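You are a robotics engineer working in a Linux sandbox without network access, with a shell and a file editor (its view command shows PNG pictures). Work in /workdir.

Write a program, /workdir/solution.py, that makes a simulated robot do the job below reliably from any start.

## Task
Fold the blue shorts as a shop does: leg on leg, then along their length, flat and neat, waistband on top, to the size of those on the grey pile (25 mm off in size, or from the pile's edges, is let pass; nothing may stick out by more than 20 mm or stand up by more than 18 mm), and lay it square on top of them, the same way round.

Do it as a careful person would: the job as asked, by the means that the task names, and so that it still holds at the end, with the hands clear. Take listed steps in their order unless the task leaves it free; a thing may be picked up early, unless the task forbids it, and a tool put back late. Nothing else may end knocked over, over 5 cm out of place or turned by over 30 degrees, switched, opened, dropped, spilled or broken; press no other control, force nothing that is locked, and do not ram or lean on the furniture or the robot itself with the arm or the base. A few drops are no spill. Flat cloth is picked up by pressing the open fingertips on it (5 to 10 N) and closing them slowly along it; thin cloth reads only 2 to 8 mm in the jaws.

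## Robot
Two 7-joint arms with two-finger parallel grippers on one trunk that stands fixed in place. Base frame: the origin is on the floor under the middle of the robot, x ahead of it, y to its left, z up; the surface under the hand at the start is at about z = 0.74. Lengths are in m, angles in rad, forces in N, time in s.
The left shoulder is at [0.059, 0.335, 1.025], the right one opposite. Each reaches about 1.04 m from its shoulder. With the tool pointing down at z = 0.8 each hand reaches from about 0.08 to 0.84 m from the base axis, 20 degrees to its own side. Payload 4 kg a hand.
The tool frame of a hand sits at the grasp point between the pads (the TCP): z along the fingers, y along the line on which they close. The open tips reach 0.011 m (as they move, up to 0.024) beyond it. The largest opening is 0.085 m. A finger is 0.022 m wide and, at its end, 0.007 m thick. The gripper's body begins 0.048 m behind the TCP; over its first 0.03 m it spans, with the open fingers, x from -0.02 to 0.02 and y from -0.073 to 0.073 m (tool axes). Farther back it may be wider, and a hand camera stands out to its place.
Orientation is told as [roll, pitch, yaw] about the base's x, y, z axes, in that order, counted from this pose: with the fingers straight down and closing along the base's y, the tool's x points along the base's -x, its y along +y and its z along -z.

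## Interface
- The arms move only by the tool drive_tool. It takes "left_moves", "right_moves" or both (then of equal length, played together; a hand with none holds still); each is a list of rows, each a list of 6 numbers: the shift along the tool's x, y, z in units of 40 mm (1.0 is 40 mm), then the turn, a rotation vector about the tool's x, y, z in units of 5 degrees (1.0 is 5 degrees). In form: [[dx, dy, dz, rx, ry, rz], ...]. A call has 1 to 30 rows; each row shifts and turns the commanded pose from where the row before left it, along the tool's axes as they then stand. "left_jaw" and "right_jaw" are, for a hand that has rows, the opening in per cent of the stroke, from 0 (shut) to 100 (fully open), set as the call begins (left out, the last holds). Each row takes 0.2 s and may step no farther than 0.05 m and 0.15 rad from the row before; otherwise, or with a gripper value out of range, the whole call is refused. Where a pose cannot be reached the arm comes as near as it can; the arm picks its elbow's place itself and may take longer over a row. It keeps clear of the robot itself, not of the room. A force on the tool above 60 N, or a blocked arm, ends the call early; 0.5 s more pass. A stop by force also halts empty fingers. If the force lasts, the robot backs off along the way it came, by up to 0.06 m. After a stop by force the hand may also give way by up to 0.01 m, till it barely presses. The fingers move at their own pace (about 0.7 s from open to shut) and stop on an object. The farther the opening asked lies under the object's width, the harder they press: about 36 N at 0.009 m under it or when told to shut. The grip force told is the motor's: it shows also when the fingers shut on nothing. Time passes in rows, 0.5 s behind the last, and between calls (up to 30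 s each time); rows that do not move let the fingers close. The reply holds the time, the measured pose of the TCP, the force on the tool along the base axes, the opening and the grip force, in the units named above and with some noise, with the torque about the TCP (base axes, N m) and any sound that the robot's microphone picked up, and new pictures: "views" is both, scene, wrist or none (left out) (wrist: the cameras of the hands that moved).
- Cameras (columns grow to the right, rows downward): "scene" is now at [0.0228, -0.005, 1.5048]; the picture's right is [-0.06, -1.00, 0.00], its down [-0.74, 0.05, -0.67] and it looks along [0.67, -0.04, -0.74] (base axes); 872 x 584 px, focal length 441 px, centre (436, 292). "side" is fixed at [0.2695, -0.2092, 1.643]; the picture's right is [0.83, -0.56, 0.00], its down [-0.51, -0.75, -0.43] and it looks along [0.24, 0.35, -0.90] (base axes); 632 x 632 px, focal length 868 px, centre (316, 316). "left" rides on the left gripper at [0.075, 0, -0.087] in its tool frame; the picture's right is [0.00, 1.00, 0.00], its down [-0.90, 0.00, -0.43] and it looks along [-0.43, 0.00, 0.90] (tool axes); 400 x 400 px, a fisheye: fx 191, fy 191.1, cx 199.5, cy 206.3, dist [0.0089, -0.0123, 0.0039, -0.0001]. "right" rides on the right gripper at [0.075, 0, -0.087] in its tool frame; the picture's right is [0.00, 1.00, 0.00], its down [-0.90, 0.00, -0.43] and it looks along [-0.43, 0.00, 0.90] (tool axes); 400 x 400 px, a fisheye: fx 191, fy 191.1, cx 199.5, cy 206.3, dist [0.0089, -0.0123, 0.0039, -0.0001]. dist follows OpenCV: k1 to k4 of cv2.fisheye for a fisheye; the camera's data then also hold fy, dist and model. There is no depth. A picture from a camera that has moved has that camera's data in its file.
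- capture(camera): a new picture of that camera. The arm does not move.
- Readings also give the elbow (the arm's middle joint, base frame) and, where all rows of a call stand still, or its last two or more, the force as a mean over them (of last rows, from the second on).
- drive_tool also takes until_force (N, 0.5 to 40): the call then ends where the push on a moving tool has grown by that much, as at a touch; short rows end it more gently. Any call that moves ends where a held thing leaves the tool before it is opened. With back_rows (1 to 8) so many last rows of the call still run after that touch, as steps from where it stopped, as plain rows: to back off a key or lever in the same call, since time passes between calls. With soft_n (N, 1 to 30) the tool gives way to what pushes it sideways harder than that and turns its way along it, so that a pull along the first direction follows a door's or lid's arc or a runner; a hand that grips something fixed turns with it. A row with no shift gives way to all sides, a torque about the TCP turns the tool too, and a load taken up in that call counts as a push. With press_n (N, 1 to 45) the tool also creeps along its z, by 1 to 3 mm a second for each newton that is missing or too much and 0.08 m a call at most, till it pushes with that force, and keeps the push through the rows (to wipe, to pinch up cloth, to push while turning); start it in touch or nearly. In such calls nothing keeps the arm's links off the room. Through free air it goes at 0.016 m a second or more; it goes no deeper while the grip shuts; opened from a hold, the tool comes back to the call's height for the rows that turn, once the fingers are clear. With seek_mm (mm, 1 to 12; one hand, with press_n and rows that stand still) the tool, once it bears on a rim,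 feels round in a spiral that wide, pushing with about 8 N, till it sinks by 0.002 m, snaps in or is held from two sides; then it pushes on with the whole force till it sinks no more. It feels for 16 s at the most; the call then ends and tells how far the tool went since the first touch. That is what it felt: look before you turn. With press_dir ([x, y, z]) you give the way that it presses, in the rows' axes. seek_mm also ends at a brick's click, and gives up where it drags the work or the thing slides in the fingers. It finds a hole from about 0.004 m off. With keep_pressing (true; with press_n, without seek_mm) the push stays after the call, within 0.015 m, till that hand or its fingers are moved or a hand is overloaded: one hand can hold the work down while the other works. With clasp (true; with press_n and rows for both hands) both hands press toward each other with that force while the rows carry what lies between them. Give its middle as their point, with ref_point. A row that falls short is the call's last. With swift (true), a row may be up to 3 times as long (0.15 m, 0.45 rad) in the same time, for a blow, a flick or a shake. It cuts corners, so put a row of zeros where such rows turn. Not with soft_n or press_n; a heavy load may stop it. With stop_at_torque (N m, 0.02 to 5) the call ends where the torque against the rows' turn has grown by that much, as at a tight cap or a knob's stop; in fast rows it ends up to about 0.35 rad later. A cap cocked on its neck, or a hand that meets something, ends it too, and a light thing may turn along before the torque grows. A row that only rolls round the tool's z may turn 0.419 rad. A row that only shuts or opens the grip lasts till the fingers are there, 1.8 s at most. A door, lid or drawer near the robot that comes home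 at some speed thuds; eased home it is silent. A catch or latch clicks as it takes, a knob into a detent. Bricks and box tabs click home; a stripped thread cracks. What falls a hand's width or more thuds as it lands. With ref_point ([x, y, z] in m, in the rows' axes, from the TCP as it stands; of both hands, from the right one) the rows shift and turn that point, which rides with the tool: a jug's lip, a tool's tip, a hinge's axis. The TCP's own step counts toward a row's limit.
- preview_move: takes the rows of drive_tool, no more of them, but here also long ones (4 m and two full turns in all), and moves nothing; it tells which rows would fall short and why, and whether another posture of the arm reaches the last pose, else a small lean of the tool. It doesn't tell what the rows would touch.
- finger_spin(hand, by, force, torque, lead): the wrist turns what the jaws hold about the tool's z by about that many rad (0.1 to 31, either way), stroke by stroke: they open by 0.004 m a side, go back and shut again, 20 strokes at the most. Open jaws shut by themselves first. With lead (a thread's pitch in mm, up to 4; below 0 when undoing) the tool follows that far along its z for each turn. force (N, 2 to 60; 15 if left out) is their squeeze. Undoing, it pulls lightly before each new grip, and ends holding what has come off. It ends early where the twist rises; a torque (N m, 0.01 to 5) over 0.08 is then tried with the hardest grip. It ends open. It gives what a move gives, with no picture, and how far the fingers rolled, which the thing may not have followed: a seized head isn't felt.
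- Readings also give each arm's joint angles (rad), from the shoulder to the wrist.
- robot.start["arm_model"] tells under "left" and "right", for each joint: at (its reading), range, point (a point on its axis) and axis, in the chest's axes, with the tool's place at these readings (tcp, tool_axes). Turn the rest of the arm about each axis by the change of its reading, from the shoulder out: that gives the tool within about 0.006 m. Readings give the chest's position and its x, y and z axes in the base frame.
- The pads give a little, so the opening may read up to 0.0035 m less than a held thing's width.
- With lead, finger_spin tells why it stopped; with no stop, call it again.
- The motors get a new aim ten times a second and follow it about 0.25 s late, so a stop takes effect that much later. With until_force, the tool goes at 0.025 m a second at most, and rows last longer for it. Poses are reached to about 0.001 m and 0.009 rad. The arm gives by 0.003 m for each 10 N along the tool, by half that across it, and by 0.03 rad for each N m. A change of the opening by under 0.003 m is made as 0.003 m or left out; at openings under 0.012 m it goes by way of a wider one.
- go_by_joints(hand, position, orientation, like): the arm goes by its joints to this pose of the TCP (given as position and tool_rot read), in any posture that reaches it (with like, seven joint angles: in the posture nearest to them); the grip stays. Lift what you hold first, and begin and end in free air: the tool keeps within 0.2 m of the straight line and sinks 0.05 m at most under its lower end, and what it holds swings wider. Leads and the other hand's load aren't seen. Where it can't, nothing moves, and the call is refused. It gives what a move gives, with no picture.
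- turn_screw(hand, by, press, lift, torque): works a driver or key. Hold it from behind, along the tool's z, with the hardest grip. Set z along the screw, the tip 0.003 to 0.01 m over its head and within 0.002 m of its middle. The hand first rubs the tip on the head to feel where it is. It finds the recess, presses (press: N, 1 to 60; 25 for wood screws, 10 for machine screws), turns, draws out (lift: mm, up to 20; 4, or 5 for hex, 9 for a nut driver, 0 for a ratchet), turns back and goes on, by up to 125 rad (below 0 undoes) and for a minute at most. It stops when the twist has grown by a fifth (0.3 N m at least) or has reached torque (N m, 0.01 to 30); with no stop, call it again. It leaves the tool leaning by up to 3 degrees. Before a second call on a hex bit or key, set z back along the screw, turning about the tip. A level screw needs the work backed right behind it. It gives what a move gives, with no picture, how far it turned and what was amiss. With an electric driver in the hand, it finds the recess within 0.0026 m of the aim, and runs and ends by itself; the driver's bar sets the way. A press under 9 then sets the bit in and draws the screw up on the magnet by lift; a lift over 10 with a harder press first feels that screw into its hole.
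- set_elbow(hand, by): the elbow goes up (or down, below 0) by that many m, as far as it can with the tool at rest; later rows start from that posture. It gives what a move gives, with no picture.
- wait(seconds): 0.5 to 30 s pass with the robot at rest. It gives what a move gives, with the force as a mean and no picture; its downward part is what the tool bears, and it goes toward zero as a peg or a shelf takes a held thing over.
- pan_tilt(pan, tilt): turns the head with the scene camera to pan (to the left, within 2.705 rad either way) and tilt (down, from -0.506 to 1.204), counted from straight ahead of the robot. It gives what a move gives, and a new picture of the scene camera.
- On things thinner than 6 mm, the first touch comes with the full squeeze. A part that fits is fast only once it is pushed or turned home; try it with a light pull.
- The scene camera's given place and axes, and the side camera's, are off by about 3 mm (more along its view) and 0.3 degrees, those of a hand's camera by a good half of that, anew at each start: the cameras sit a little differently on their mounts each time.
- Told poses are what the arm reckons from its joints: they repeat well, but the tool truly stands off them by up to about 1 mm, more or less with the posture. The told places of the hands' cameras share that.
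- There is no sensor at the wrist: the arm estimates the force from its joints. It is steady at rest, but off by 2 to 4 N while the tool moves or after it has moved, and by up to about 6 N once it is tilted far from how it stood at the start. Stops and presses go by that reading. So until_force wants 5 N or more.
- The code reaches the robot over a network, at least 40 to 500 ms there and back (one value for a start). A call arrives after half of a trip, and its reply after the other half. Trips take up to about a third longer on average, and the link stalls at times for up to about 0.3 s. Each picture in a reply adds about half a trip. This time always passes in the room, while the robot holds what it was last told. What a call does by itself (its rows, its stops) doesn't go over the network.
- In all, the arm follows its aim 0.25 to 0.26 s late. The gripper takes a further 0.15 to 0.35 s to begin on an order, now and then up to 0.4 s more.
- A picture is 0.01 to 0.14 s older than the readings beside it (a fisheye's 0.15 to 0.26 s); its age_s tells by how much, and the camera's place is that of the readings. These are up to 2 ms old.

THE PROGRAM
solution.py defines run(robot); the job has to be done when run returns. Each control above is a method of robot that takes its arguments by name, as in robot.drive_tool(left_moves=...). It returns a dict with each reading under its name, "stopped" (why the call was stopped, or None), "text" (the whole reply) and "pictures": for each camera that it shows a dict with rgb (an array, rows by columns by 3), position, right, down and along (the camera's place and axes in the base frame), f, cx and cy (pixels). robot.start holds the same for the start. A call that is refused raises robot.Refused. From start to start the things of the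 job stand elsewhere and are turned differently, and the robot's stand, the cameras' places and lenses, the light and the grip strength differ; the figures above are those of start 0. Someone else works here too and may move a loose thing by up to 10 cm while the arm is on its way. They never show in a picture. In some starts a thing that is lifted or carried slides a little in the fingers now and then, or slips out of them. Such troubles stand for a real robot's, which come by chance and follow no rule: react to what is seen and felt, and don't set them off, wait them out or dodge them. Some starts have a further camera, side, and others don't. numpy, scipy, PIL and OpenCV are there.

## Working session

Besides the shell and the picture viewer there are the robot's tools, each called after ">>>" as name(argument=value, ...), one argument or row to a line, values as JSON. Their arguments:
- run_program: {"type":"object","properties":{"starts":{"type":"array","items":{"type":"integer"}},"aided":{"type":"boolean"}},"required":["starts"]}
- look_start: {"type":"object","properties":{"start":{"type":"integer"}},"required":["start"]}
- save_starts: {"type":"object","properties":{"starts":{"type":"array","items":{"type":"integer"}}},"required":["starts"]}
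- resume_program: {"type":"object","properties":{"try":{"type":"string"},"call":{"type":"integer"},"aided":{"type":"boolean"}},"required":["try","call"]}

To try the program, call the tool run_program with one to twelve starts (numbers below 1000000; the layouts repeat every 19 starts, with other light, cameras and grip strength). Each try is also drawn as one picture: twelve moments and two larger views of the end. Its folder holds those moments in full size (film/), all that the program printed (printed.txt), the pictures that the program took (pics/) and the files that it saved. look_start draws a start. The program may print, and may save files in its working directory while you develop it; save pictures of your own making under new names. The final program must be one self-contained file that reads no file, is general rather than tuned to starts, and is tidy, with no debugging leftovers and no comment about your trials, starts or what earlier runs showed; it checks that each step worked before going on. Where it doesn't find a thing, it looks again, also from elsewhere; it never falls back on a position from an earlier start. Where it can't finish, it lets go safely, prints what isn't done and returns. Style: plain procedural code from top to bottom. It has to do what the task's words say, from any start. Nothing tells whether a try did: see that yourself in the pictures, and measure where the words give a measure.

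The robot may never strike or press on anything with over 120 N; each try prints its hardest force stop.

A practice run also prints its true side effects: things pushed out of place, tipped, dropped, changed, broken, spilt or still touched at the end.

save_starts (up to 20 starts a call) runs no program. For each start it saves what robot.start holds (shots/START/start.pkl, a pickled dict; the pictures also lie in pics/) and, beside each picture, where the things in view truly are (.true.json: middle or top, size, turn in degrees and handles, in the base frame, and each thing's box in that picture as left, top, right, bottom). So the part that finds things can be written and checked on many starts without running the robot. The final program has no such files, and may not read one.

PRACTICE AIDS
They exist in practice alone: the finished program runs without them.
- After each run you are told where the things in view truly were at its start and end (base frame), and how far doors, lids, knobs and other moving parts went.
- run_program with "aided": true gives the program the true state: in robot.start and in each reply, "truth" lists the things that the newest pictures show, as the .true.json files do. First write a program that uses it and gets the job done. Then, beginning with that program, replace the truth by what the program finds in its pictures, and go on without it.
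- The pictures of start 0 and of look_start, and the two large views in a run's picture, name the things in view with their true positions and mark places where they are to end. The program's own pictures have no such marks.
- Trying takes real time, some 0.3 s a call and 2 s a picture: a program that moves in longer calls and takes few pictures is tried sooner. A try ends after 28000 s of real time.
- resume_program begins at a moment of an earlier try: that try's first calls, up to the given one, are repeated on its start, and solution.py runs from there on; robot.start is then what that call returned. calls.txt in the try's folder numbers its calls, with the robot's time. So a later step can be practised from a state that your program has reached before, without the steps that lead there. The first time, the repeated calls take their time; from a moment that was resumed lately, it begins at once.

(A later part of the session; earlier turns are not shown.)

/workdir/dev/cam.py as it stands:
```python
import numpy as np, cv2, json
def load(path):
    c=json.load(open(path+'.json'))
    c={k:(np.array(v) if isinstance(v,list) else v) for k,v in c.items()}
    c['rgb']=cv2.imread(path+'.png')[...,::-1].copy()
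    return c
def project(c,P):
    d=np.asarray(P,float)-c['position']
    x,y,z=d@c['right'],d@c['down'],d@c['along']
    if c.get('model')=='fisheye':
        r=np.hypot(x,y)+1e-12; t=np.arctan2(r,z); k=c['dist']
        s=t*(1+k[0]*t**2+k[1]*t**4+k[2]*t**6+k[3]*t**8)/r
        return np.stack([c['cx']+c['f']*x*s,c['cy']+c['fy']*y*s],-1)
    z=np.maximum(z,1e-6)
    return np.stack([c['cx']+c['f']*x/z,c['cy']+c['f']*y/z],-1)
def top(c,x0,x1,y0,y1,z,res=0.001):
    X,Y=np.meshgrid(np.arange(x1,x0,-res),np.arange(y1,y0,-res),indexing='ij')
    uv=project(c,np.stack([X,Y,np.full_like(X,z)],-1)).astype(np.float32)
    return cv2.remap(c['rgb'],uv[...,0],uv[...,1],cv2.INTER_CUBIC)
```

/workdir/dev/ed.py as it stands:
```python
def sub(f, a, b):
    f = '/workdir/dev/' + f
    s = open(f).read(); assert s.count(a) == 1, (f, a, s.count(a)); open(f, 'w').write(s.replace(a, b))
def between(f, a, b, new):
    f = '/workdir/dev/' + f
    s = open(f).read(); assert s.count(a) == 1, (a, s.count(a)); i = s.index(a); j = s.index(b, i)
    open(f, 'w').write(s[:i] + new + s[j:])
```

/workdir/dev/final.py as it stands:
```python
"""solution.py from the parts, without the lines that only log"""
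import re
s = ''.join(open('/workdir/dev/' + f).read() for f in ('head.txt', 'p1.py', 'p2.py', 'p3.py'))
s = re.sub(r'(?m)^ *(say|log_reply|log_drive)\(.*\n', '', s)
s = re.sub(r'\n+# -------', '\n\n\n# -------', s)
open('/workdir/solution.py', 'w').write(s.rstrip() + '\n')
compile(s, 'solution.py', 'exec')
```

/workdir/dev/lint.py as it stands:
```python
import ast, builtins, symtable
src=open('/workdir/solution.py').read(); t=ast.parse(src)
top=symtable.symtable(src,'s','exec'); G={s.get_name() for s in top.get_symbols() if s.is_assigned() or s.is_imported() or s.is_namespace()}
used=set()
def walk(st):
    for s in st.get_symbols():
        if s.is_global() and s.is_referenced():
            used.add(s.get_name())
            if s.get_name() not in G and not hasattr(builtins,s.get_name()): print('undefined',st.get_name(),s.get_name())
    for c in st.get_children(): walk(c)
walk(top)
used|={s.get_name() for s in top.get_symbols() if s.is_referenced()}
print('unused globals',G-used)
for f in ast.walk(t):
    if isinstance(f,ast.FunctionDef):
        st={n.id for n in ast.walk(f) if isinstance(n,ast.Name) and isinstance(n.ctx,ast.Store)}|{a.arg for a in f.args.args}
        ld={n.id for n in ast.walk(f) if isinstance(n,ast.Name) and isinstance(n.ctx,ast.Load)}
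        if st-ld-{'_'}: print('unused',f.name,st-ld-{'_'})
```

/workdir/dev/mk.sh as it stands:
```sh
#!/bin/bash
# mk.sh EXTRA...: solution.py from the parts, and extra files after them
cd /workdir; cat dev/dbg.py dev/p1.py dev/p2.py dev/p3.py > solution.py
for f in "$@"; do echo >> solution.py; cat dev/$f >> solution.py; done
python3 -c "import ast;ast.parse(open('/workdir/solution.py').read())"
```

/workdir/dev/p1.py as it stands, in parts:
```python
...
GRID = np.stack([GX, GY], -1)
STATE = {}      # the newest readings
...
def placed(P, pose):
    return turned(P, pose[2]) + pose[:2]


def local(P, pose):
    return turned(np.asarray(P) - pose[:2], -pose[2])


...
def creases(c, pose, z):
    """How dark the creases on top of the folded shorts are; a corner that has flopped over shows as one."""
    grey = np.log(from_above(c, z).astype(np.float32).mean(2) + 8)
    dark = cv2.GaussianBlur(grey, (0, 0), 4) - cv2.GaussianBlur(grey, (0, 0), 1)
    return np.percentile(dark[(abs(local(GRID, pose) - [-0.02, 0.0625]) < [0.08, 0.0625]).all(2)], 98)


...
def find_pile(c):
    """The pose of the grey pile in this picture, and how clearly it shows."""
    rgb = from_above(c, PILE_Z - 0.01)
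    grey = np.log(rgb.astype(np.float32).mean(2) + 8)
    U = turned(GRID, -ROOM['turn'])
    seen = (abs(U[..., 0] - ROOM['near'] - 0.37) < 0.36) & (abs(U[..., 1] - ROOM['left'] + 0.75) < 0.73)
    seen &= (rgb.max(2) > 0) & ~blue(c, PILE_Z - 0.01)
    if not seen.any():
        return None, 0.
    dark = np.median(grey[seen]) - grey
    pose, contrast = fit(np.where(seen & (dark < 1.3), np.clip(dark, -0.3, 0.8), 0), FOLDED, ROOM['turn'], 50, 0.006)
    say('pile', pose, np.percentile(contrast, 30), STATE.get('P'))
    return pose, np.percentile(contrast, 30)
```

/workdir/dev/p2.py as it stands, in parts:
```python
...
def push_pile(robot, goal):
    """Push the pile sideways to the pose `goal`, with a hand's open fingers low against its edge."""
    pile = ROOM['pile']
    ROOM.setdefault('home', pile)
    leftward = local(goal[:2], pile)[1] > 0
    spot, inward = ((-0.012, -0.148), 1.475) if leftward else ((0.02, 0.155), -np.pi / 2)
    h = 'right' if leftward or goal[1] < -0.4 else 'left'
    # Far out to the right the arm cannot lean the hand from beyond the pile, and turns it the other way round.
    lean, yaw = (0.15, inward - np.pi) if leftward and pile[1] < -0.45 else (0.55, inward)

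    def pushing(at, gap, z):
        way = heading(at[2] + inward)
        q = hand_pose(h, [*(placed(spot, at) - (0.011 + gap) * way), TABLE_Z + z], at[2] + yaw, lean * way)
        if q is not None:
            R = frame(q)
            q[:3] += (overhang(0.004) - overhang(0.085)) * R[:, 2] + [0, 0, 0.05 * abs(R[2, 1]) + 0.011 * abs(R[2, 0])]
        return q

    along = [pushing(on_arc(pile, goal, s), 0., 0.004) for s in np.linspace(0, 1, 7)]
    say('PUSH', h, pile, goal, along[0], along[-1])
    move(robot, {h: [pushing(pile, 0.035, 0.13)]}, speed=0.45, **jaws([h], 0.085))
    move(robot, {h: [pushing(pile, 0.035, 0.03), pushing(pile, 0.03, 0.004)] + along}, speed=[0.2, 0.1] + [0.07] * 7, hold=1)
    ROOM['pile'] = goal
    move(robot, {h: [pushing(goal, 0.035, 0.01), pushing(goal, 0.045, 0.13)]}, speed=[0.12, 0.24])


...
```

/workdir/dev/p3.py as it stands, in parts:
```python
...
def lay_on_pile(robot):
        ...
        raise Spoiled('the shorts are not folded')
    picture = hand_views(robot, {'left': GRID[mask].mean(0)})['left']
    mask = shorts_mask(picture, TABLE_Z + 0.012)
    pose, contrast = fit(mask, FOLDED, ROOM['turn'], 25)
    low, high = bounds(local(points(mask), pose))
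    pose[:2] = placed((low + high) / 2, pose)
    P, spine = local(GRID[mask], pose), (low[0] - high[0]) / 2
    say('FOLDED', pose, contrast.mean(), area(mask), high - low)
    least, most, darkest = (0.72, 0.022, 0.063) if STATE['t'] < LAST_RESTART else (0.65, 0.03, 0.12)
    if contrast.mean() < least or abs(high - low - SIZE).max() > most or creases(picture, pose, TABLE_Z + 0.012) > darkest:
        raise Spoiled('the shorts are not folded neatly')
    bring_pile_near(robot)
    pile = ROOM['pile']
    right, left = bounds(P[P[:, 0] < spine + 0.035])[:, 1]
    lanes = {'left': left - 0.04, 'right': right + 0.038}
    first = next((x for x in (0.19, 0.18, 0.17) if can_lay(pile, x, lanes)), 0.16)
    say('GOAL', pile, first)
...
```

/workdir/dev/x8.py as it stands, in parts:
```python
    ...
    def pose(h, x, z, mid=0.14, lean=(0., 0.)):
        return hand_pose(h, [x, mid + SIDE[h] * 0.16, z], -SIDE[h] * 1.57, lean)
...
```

View /workdir/dev/v.png

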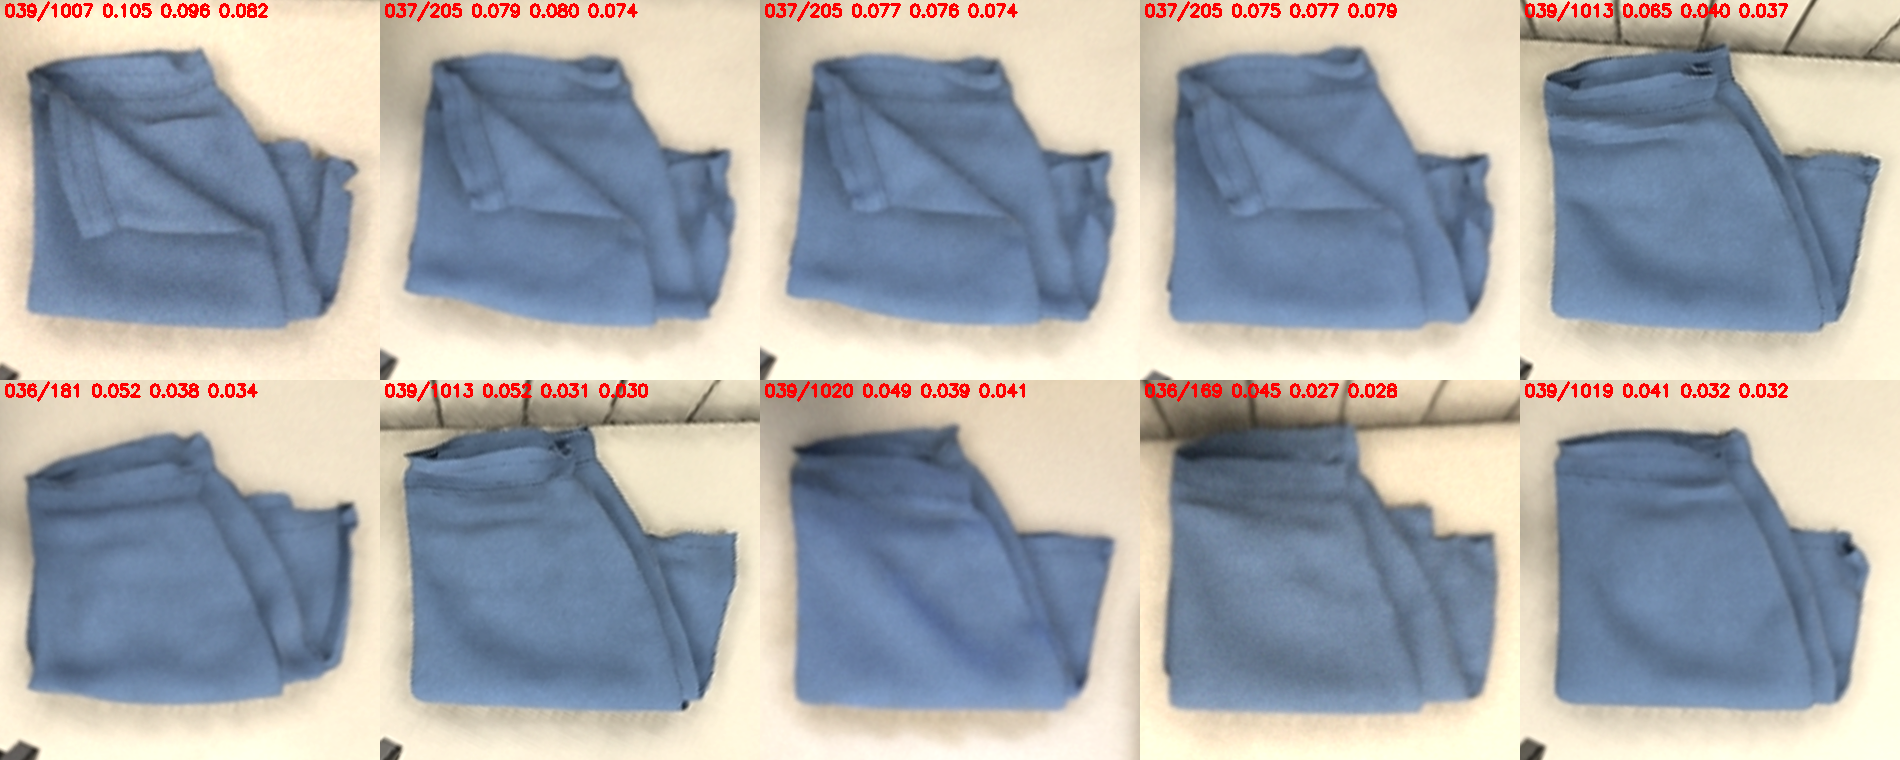

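```bash
cd /workdir/dev; python3 - <<'EOF'
from ed import *
sub('p1.py', "(abs(local(GRID, pose) - [-0.02, 0.0625]) < [0.08, 0.0625])", "(abs(local(GRID, pose) - [-0.03, 0.0625]) < [0.07, 0.0625])")
sub('p3.py', "(0.72, 0.022, 0.063)", "(0.72, 0.022, 0.058)")
sub('p1.py', """    say('pile', pose, np.percentile(contrast, 30), STATE.get('P'))
    return pose,""", """    # The dark patch takes in the shade beyond the waistband and leaves out the pale fold, so the pile itself lies a little nearer.
    pose[:2] = placed([-0.007, 0.], pose)
    say('pile', pose, np.percentile(contrast, 30), STATE.get('P'))
    return pose,""")
sub('p2.py', "((-0.012, -0.148), 1.475) if leftward else ((0.02, 0.155), -np.pi / 2)", "((-0.005, -0.148), 1.475) if leftward else ((0.027, 0.155), -np.pi / 2)")
EOF
cat t_dry.py; cat dry0.py | head -80
```

```text
import sys, os; sys.path.insert(0, '/workdir/dev')
from fake import *
from multiprocessing import Pool
piles = {0:(.49,-.463,-97),1:(.601,-.548,-71),2:(.115,-.87,-135),3:(.586,-.747,-105),4:(.409,-.483,-91),5:(.597,-.554,-82),6:(.504,-.535,-70),7:(.455,-.498,-98),8:(.564,-.405,-100),9:(.588,-.185,-79),10:(.711,-.601,-96),11:(.648,-.611,-98),12:(.638,-.619,-107),13:(.643,-.095,-84),14:(.689,-.47,-66),15:(.646,-.5,-66),16:(.646,-.542,-101),17:(.475,-.107,-112),18:(.618,-.442,-90)}
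def one(s):
    m = loadsol()
    d = '/tmp/fake/x_start%d' % s; os.makedirs(d, exist_ok=True); os.chdir(d)
    if os.path.exists('log.txt'): os.remove('log.txt')
    x, y, a = piles[s]
    rb = Fake(s, dict(name='folded grey shorts', centre=[x, y, .764], yaw=a))
    m.find_pile = lambda c: (m.DRY.get('pile', np.array([x + .01, y, np.radians(a + 90)])), .2)
    try: m.run(rb)
    except Exception as e:
        import traceback; return '%d CRASH %s' % (s, traceback.format_exc()[-700:])
    L = open('log.txt').read().split('\n')
    return '%d t=%.0f calls %d\n' % (s, rb.t, m.STATE['n']) + '\n'.join('    ' + l[:170] for l in L if any(k in l for k in ('NO ', 'drawn', 'hem', 'LOST', 'END', 'GOAL', 'CLOSE', 'PUSH', 'BACK')))
if __name__ == '__main__':
    for r in Pool(2).map(one, [int(a) for a in sys.argv[1:]] or range(19)): print(r)

# ---- dry run: the arms go through the motions above the cloth, with made-up masks
def polymask(P):
    im = np.zeros(GX.shape, np.uint8)
    cv2.fillPoly(im, [np.round(np.stack([(GY[0, 0] - P[:, 1]) / CELL, (GX[0, 0] - P[:, 0]) / CELL], -1)).astype(np.int32)], 1)
    return im > 0
FLAT = np.vstack([SEAM, INSEAM, INSEAM[-2::-1] * MIRROR, SEAM[::-1] * MIRROR, SEAM[:1]])
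DRY = {'mask': None}
_mask, _drive, _hang, _letgo, _legs, _length, _pile, _note = shorts_mask, drive, hang_and_lay, let_go, fold_legs, fold_length, lay_on_pile, note
shorts_mask = lambda c, z=0.746: _mask(robot_start['pictures']['scene'], 0.76) if DRY['mask'] is None else DRY['mask']
tension = lambda: 0
def note(r):
    _note(r)
    for h in HANDS: STATE[h + '_gripper_width'] = 0.008
    return r
def drive(robot, poses, **options):
    options.pop('press_n', None)
    if options.get('views') in ('both', 'scene') : options.pop('views')
    lift = lambda q: np.array([q[0], q[1], max(q[2], FLOOR), *q[3:]])
    for h in poses:
        if np.linalg.norm(lift(AIM[h]) - AIM[h]) > 0: AIM[h] = lift(AIM[h])
    r = _drive(robot, {h: [lift(q) for q in qs] for h, qs in poses.items()}, **options)
    if STATE['short']: say('SHORT', *[(h, np.round(qs[-1], 3).tolist()) for h, qs in poses.items()])
    for h, qs in poses.items():
        if not STATE['short'] and not r['stopped']: AIM[h] = qs[-1].copy()
    return r
def hang_and_lay(robot, ends, trail, length, *a, **k):
    _hang(robot, ends, trail, length, *a, **k)
    mid = np.mean([tip(h)[:2] for h in ends], 0)
    if len(ends) == 1:
        q = mid + heading(trail) * 0.58; e = np.array([.05, 0])
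        DRY['mask'] = polymask(np.array([mid, (mid + q) / 2 + e, q, (mid + q) / 2 - e]))
    else:
        wide = 'swing' not in k
        DRY['pose'] = np.array([*(mid + on_table(0.41 if wide else -0.024, 0)), ROOM['turn'] + np.pi * wide])
        DRY['mask'] = polymask(placed(FLAT, DRY['pose']))
def fold_legs(robot):
    _legs(robot); DRY['mask'] = polymask(placed(HALF, DRY['pose']))
def fold_length(robot):
    _length(robot); DRY['mask'] = polymask(placed(FOLDED, np.array([*placed([0.42, -0.155], DRY['pose']), DRY['pose'][2]])))
_push = push_pile
def push_pile(robot, goal):
    on = DRY.get('on'); _push(robot, goal); DRY['pile'] = goal
    if on: DRY['mask'] = polymask(placed(FOLDED, goal))
def lay_on_pile(robot):
    _pile(robot); DRY['on'] = 1; DRY['mask'] = polymask(placed(FOLDED, ROOM['pile']))
_run = run
def run(robot):
    global robot_start
    robot_start = robot.start
    _run(robot)
FLOOR = 0.
creases = lambda *a: 0.
```

```bash
cd /workdir; sed -i 's/np.array(\[x + .01, y, np.radians(a + 90)\])/np.array([x, y, np.radians(a + 90)])/' dev/t_dry.py; dev/mk.sh dry0.py; cd dev; time python3 t_dry.py | grep -E 't=|CRASH|LOST|NO '; cd ..; python3 dev/final.py; python3 dev/lint.py; diff solution.py dev/final_039.py
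```

```text
0 t=175 calls 88
1 t=177 calls 88
2 t=10 calls 9
    [5|  6.3|   0] LOST make_room Hopeless('both hands do not reach enough of the table')
3 t=207 calls 99
4 t=176 calls 88
5 t=179 calls 88
6 t=177 calls 88
7 t=176 calls 88
8 t=176 calls 88
9 t=212 calls 103
10 t=207 calls 98
11 t=203 calls 98
12 t=206 calls 98
13 t=216 calls 103
14 t=179 calls 88
15 t=177 calls 88
16 t=201 calls 98
17 t=213 calls 103
18 t=177 calls 88
unused globals {'run'}
185c185
<     return np.percentile(dark[(abs(local(GRID, pose) - [-0.03, 0.0625]) < [0.07, 0.0625]).all(2)], 98)
---
>     return np.percentile(dark[(abs(local(GRID, pose) - [-0.02, 0.0625]) < [0.08, 0.0625]).all(2)], 98)
259,260d258
<     # The dark patch takes in the shade beyond the waistband and leaves out the pale fold, so the pile itself lies a little nearer.
<     pose[:2] = placed([-0.007, 0.], pose)
719c717
<     spot, inward = ((-0.005, -0.148), 1.475) if leftward else ((0.027, 0.155), -np.pi / 2)
---
>     spot, inward = ((-0.012, -0.148), 1.475) if leftward else ((0.02, 0.155), -np.pi / 2)
1047c1045
<     least, most, darkest = (0.72, 0.022, 0.058) if STATE['t'] < LAST_RESTART else (0.65, 0.03, 0.12)
---
>     least, most, darkest = (0.72, 0.022, 0.063) if STATE['t'] < LAST_RESTART else (0.65, 0.03, 0.12)
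real	0m25.935s
user	0m48.171s
sys	0m2.029s
```

>>> run_program(
  starts=[1012,1014,1017,1018,1022,1023,1025,1026,1027,1029,1039,1043],
)

```text
start 1012: the program ran to its end; ended at 289 s after 121 calls; force stops 0; side effects: none; picture: runs/040_start1012/film.png
truly, at the start (base frame, m): blue shorts middle [0.638, -0.229, 0.769], its own corners (two of the hem, then the upper outer ends) [[0.554, -0.184, 0.748], [0.57, -0.3, 0.741], [0.715, -0.233, 0.742], [0.59, -0.142, 0.745]], the middle of its top edge [0.696, -0.129, 0.742], 20% lying open; folded grey shorts middle [0.597, -0.554, 0.764], turned -82.0 degrees; folded grey shorts middle [0.593, -0.562, 0.748], turned -84.0 degrees
truly, at the end (base frame, m): blue shorts middle [0.577, -0.538, 0.781], its own corners (two of the hem, then the upper outer ends) [[0.663, -0.675, 0.787], [0.646, -0.697, 0.788], [0.732, -0.568, 0.798], [0.704, -0.567, 0.796]], the middle of its top edge [0.696, -0.405, 0.798], 31% lying open; folded grey shorts middle [0.597, -0.554, 0.764], turned -82.0 degrees; folded grey shorts middle [0.593, -0.562, 0.748], turned -84.0 degrees
The step 'fold_length' did not work: the fingers did not catch all layers.
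The shorts lie folded on the pile.

start 1014: the program ran to its end; ended at 488 s after 196 calls; force stops 0; side effects: none; picture: runs/040_start1014/film.png
truly, at the start (base frame, m): blue shorts middle [0.508, -0.066, 0.769], its own corners (two of the hem, then the upper outer ends) [[0.438, -0.002, 0.748], [0.424, -0.119, 0.741], [0.581, -0.089, 0.742], [0.483, 0.029, 0.745]], the middle of its top edge [0.589, 0.017, 0.742], 20% lying open; folded grey shorts middle [0.455, -0.498, 0.764], turned -98.0 degrees
truly, at the end (base frame, m): blue shorts middle [0.443, -0.476, 0.782], its own corners (two of the hem, then the upper outer ends) [[0.495, -0.645, 0.781], [0.486, -0.638, 0.787], [0.589, -0.535, 0.777], [0.555, -0.52, 0.798]], the middle of its top edge [0.587, -0.364, 0.794], 30% lying open; folded grey shorts middle [0.455, -0.498, 0.764], turned -98.0 degrees; folded grey shorts middle [0.448, -0.501, 0.748], turned -101.0 degrees
The step 'fold_length' did not work: the upper leg does not cover the lower one evenly.
The shorts lie folded on the pile.

start 1017: the program ran to its end; ended at 451 s after 154 calls; force stops 0; side effects: none; picture: runs/040_start1017/film.png
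truly, at the start (base frame, m): blue shorts middle [0.677, -0.214, 0.769], its own corners (two of the hem, then the upper outer ends) [[0.609, -0.148, 0.748], [0.591, -0.264, 0.741], [0.75, -0.239, 0.742], [0.655, -0.118, 0.745]], the middle of its top edge [0.76, -0.134, 0.742], 20% lying open
truly, at the end (base frame, m): blue shorts middle [0.696, -0.58, 0.781], its own corners (two of the hem, then the upper outer ends) [[0.766, -0.72, 0.773], [0.735, -0.772, 0.783], [0.847, -0.637, 0.784], [0.803, -0.629, 0.8]], the middle of its top edge [0.835, -0.472, 0.794], 32% lying open
The shorts lie folded on the pile.

start 1018: the program ran to its end; ended at 286 s after 119 calls; force stops 0; side effects: none; picture: runs/040_start1018/film.png
truly, at the start (base frame, m): blue shorts middle [0.554, -0.176, 0.769], its own corners (two of the hem, then the upper outer ends) [[0.484, -0.112, 0.748], [0.47, -0.229, 0.741], [0.628, -0.199, 0.742], [0.529, -0.081, 0.745]], the middle of its top edge [0.634, -0.093, 0.742], 20% lying open; folded grey shorts middle [0.648, -0.611, 0.764], turned -98.0 degrees; folded grey shorts middle [0.642, -0.614, 0.748], turned -101.0 degrees
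truly, at the end (base frame, m): blue shorts middle [0.633, -0.584, 0.781], its own corners (two of the hem, then the upper outer ends) [[0.679, -0.728, 0.773], [0.669, -0.764, 0.777], [0.775, -0.654, 0.789], [0.751, -0.651, 0.791]], the middle of its top edge [0.793, -0.48, 0.788], 32% lying open; folded grey shorts middle [0.649, -0.611, 0.764], turned -98.0 degrees; folded grey shorts middle [0.643, -0.612, 0.748], turned -100.0 degrees
The shorts lie folded on the pile.

start 1022: the program ran to its end; ended at 885 s after 339 calls; force stops 0; side effects: none; picture: runs/040_start1022/film.png
truly, at the start (base frame, m): blue shorts middle [0.52, -0.005, 0.769], its own corners (two of the hem, then the upper outer ends) [[0.476, 0.079, 0.748], [0.423, -0.026, 0.741], [0.581, -0.052, 0.742], [0.529, 0.093, 0.745]], the middle of its top edge [0.624, 0.045, 0.742], 20% lying open; folded grey shorts middle [0.646, -0.5, 0.764], turned -66.0 degrees; folded grey shorts middle [0.635, -0.498, 0.748], turned -68.0 degrees
truly, at the end (base frame, m): blue shorts middle [0.618, -0.491, 0.781], its own corners (two of the hem, then the upper outer ends) [[0.734, -0.623, 0.783], [0.733, -0.627, 0.774], [0.753, -0.472, 0.791], [0.781, -0.459, 0.787]], the middle of its top edge [0.679, -0.326, 0.787], 31% lying open; folded grey shorts middle [0.646, -0.5, 0.764], turned -66.0 degrees; folded grey shorts middle [0.635, -0.498, 0.748], turned -68.0 degrees
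The step 'lay_on_pile' did not work: the shorts are not folded neatly.
The step 'fold_length' did not work: the upper leg does not cover the lower one evenly.
The step 'fold_length' did not work: the fingers did not catch all layers.
The shorts lie folded on the pile.

start 1023: the program ran to its end; ended at 991 s after 428 calls; force stops 0; side effects: none; picture: runs/040_start1023/film.png
truly, at the start (base frame, m): blue shorts middle [0.608, -0.16, 0.769], its own corners (two of the hem, then the upper outer ends) [[0.578, -0.069, 0.748], [0.509, -0.164, 0.741], [0.661, -0.216, 0.742], [0.633, -0.064, 0.745]], the middle of its top edge [0.719, -0.127, 0.742], 20% lying open; folded grey shorts middle [0.646, -0.542, 0.764], turned -101.0 degrees; folded grey shorts middle [0.641, -0.544, 0.748], turned -104.0 degrees
truly, at the end (base frame, m): blue shorts middle [0.628, -0.514, 0.782], its own corners (two of the hem, then the upper outer ends) [[0.656, -0.697, 0.783], [0.67, -0.675, 0.779], [0.749, -0.563, 0.793], [0.775, -0.56, 0.787]], the middle of its top edge [0.759, -0.426, 0.784], 31% lying open; folded grey shorts middle [0.645, -0.538, 0.764], turned -101.0 degrees; folded grey shorts middle [0.641, -0.536, 0.748], turned -102.0 degrees
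The step 'fold_legs' did not work: stopped in row 19 (left hand): the held thing left the tool; the commanded pose is now the measured one.
The step 'fold_legs' did not work: the shorts do not lie flat.
The step 'lay_on_pile' did not work: the shorts are not folded neatly.
The step 'fold_length' did not work: the fingers did not catch all layers.
The step 'fold_length' did not work: the fingers did not catch all layers.
The step 'lay_on_pile' did not work: the shorts are not folded neatly.
The shorts lie folded on the pile.

start 1025: the program ran to its end; ended at 334 s after 140 calls; force stops 0; side effects: none; picture: runs/040_start1025/film.png
truly, at the start (base frame, m): blue shorts middle [0.556, -0.093, 0.769], its own corners (two of the hem, then the upper outer ends) [[0.476, -0.041, 0.748], [0.482, -0.159, 0.741], [0.633, -0.103, 0.742], [0.515, -0.003, 0.745]], the middle of its top edge [0.622, 0.003, 0.742], 20% lying open; folded grey shorts middle [0.618, -0.442, 0.764], turned -90.0 degrees; folded grey shorts middle [0.61, -0.455, 0.748], turned -93.0 degrees
truly, at the end (base frame, m): blue shorts middle [0.599, -0.417, 0.782], its own corners (two of the hem, then the upper outer ends) [[0.66, -0.582, 0.785], [0.652, -0.579, 0.774], [0.73, -0.443, 0.799], [0.748, -0.452, 0.78]], the middle of its top edge [0.735, -0.292, 0.789], 32% lying open; folded grey shorts middle [0.618, -0.442, 0.764], turned -90.0 degrees; folded grey shorts middle [0.61, -0.455, 0.748], turned -93.0 degrees
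The shorts lie folded on the pile.

start 1026: the program ran to its end; ended at 259 s after 108 calls; force stops 0; side effects: none; picture: runs/040_start1026/film.png
truly, at the start (base frame, m): blue shorts middle [0.492, -0.053, 0.769], its own corners (two of the hem, then the upper outer ends) [[0.429, 0.019, 0.748], [0.402, -0.095, 0.741], [0.562, -0.084, 0.742], [0.478, 0.045, 0.745]], the middle of its top edge [0.581, 0.02, 0.742], 20% lying open; folded grey shorts middle [0.49, -0.463, 0.764], turned -97.0 degrees; folded grey shorts middle [0.483, -0.467, 0.748], turned -100.0 degrees
truly, at the end (base frame, m): blue shorts middle [0.483, -0.442, 0.781], its own corners (two of the hem, then the upper outer ends) [[0.541, -0.618, 0.776], [0.533, -0.619, 0.783], [0.624, -0.516, 0.78], [0.597, -0.49, 0.793]], the middle of its top edge [0.637, -0.333, 0.789], 31% lying open; folded grey shorts middle [0.49, -0.463, 0.764], turned -97.0 degrees; folded grey shorts middle [0.483, -0.467, 0.748], turned -100.0 degrees
The shorts lie folded on the pile.

start 1027: the program ran to its end; ended at 289 s after 108 calls; force stops 0; side effects: none; picture: runs/040_start1027/film.png
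truly, at the start (base frame, m): blue shorts middle [0.49, -0.052, 0.769], its own corners (two of the hem, then the upper outer ends) [[0.419, 0.011, 0.748], [0.407, -0.106, 0.741], [0.564, -0.074, 0.742], [0.463, 0.043, 0.745]], the middle of its top edge [0.569, 0.032, 0.742], 20% lying open; folded grey shorts middle [0.601, -0.548, 0.764], turned -71.0 degrees; folded grey shorts middle [0.593, -0.55, 0.748], turned -73.0 degrees
truly, at the end (base frame, m): blue shorts middle [0.576, -0.528, 0.781], its own corners (two of the hem, then the upper outer ends) [[0.689, -0.699, 0.786], [0.702, -0.658, 0.774], [0.71, -0.532, 0.795], [0.724, -0.519, 0.787]], the middle of its top edge [0.657, -0.363, 0.793], 32% lying open; folded grey shorts middle [0.6, -0.548, 0.764], turned -71.0 degrees; folded grey shorts middle [0.593, -0.55, 0.748], turned -73.0 degrees
The shorts lie folded on the pile.

start 1029: the program ran to its end; ended at 571 s after 246 calls; force stops 0; side effects: none; picture: runs/040_start1029/film.png
truly, at the start (base frame, m): blue shorts middle [0.528, -0.225, 0.769], its own corners (two of the hem, then the upper outer ends) [[0.457, -0.162, 0.748], [0.444, -0.278, 0.741], [0.602, -0.248, 0.742], [0.502, -0.13, 0.745]], the middle of its top edge [0.608, -0.142, 0.742], 20% lying open; folded grey shorts middle [0.586, -0.747, 0.764], turned -105.0 degrees
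truly, at the end (base frame, m): blue shorts middle [0.57, -0.711, 0.781], its own corners (two of the hem, then the upper outer ends) [[0.613, -0.882, 0.783], [0.597, -0.898, 0.782], [0.706, -0.786, 0.79], [0.686, -0.767, 0.794]], the middle of its top edge [0.737, -0.614, 0.786], 32% lying open; folded grey shorts middle [0.579, -0.735, 0.764], turned -103.0 degrees; folded grey shorts middle [0.579, -0.73, 0.748], turned -104.0 degrees
The step 'inspect' did not work: the shorts do not lie square on the pile.
Spreading has to go on afresh: the shorts lie too far to the right.
The shorts lie folded on the pile.

start 1039: the program ran to its end; ended at 322 s after 124 calls; force stops 0; side effects: none; picture: runs/040_start1039/film.png
truly, at the start (base frame, m): blue shorts middle [0.589, 0.291, 0.769], its own corners (two of the hem, then the upper outer ends) [[0.551, 0.378, 0.748], [0.491, 0.278, 0.741], [0.646, 0.24, 0.742], [0.605, 0.389, 0.745]], the middle of its top edge [0.696, 0.334, 0.742], 20% lying open; folded grey shorts middle [0.643, -0.095, 0.764], turned -84.0 degrees
truly, at the end (base frame, m): blue shorts middle [0.639, -0.059, 0.781], its own corners (two of the hem, then the upper outer ends) [[0.745, -0.198, 0.781], [0.711, -0.247, 0.778], [0.791, -0.099, 0.781], [0.76, -0.082, 0.795]], the middle of its top edge [0.763, 0.083, 0.789], 32% lying open
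The shorts lie folded on the pile.

start 1043: the program ran to its end; ended at 308 s after 127 calls; force stops 0; side effects: none; picture: runs/040_start1043/film.png
truly, at the start (base frame, m): blue shorts middle [0.494, 0.295, 0.769], its own corners (two of the hem, then the upper outer ends) [[0.444, 0.376, 0.748], [0.398, 0.268, 0.741], [0.558, 0.252, 0.742], [0.497, 0.394, 0.745]], the middle of its top edge [0.594, 0.351, 0.742], 20% lying open; folded grey shorts middle [0.475, -0.107, 0.764], turned -112.0 degrees; folded grey shorts middle [0.477, -0.103, 0.748], turned -115.0 degrees
truly, at the end (base frame, m): blue shorts middle [0.477, -0.057, 0.781], its own corners (two of the hem, then the upper outer ends) [[0.458, -0.235, 0.791], [0.504, -0.215, 0.774], [0.577, -0.144, 0.793], [0.609, -0.152, 0.778]], the middle of its top edge [0.65, 0.011, 0.788], 32% lying open
The shorts lie folded on the pile.
```

```bash
cd /workdir; cp solution.py dev/final_040.py; python3 dev/judge.py 040
```

```text
1012 layout 5 size [283. 291.] low [ 0. 16.] high [ 5. -8.] turn -3.7 fill 0.87 crease 0.017
1014 layout 7 size [267. 299.] low [ 6. 12.] high [-5. -3.] turn -0.4 fill 0.89 crease 0.023
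1017 layout 10 size [269. 310.] low [ 4. -2.] high [-6. -7.] turn -0.9 fill 0.85 crease 0.020
1018 layout 11 size [275. 308.] low [2. 6.] high [-1. -1.] turn -2.6 fill 0.94 crease 0.017
1022 layout 15 size [280. 309.] low [-2. -1.] high [-0. -7.] turn -0.6 fill 0.81 crease 0.021
1023 layout 16 size [270. 306.] low [-3. 10.] high [-11.   2.] turn 1.1 fill 0.85 crease 0.023
1025 layout 18 size [270. 314.] low [-1.  1.] high [-9.  1.] turn -0.3 fill 0.90 crease 0.031
1026 layout 0 size [270. 309.] low [9. 0.] high [ 2. -6.] turn -0.8 fill 0.94 crease 0.027
1027 layout 1 size [265. 319.] low [-0. -1.] high [-13.   3.] turn -0.1 fill 0.88 crease 0.026
1029 layout 3 size [269. 303.] low [-1. 19.] high [-10.   7.] turn 1.6 fill 0.91 crease 0.029
1039 layout 13 size [266. 321.] low [20.  8.] high [ 8. 15.] turn 0.3 fill 0.92 crease 0.035
1043 layout 17 size [274. 311.] low [-1. 29.] high [-4. 25.] turn -0.1 fill 0.92 crease 0.023
```

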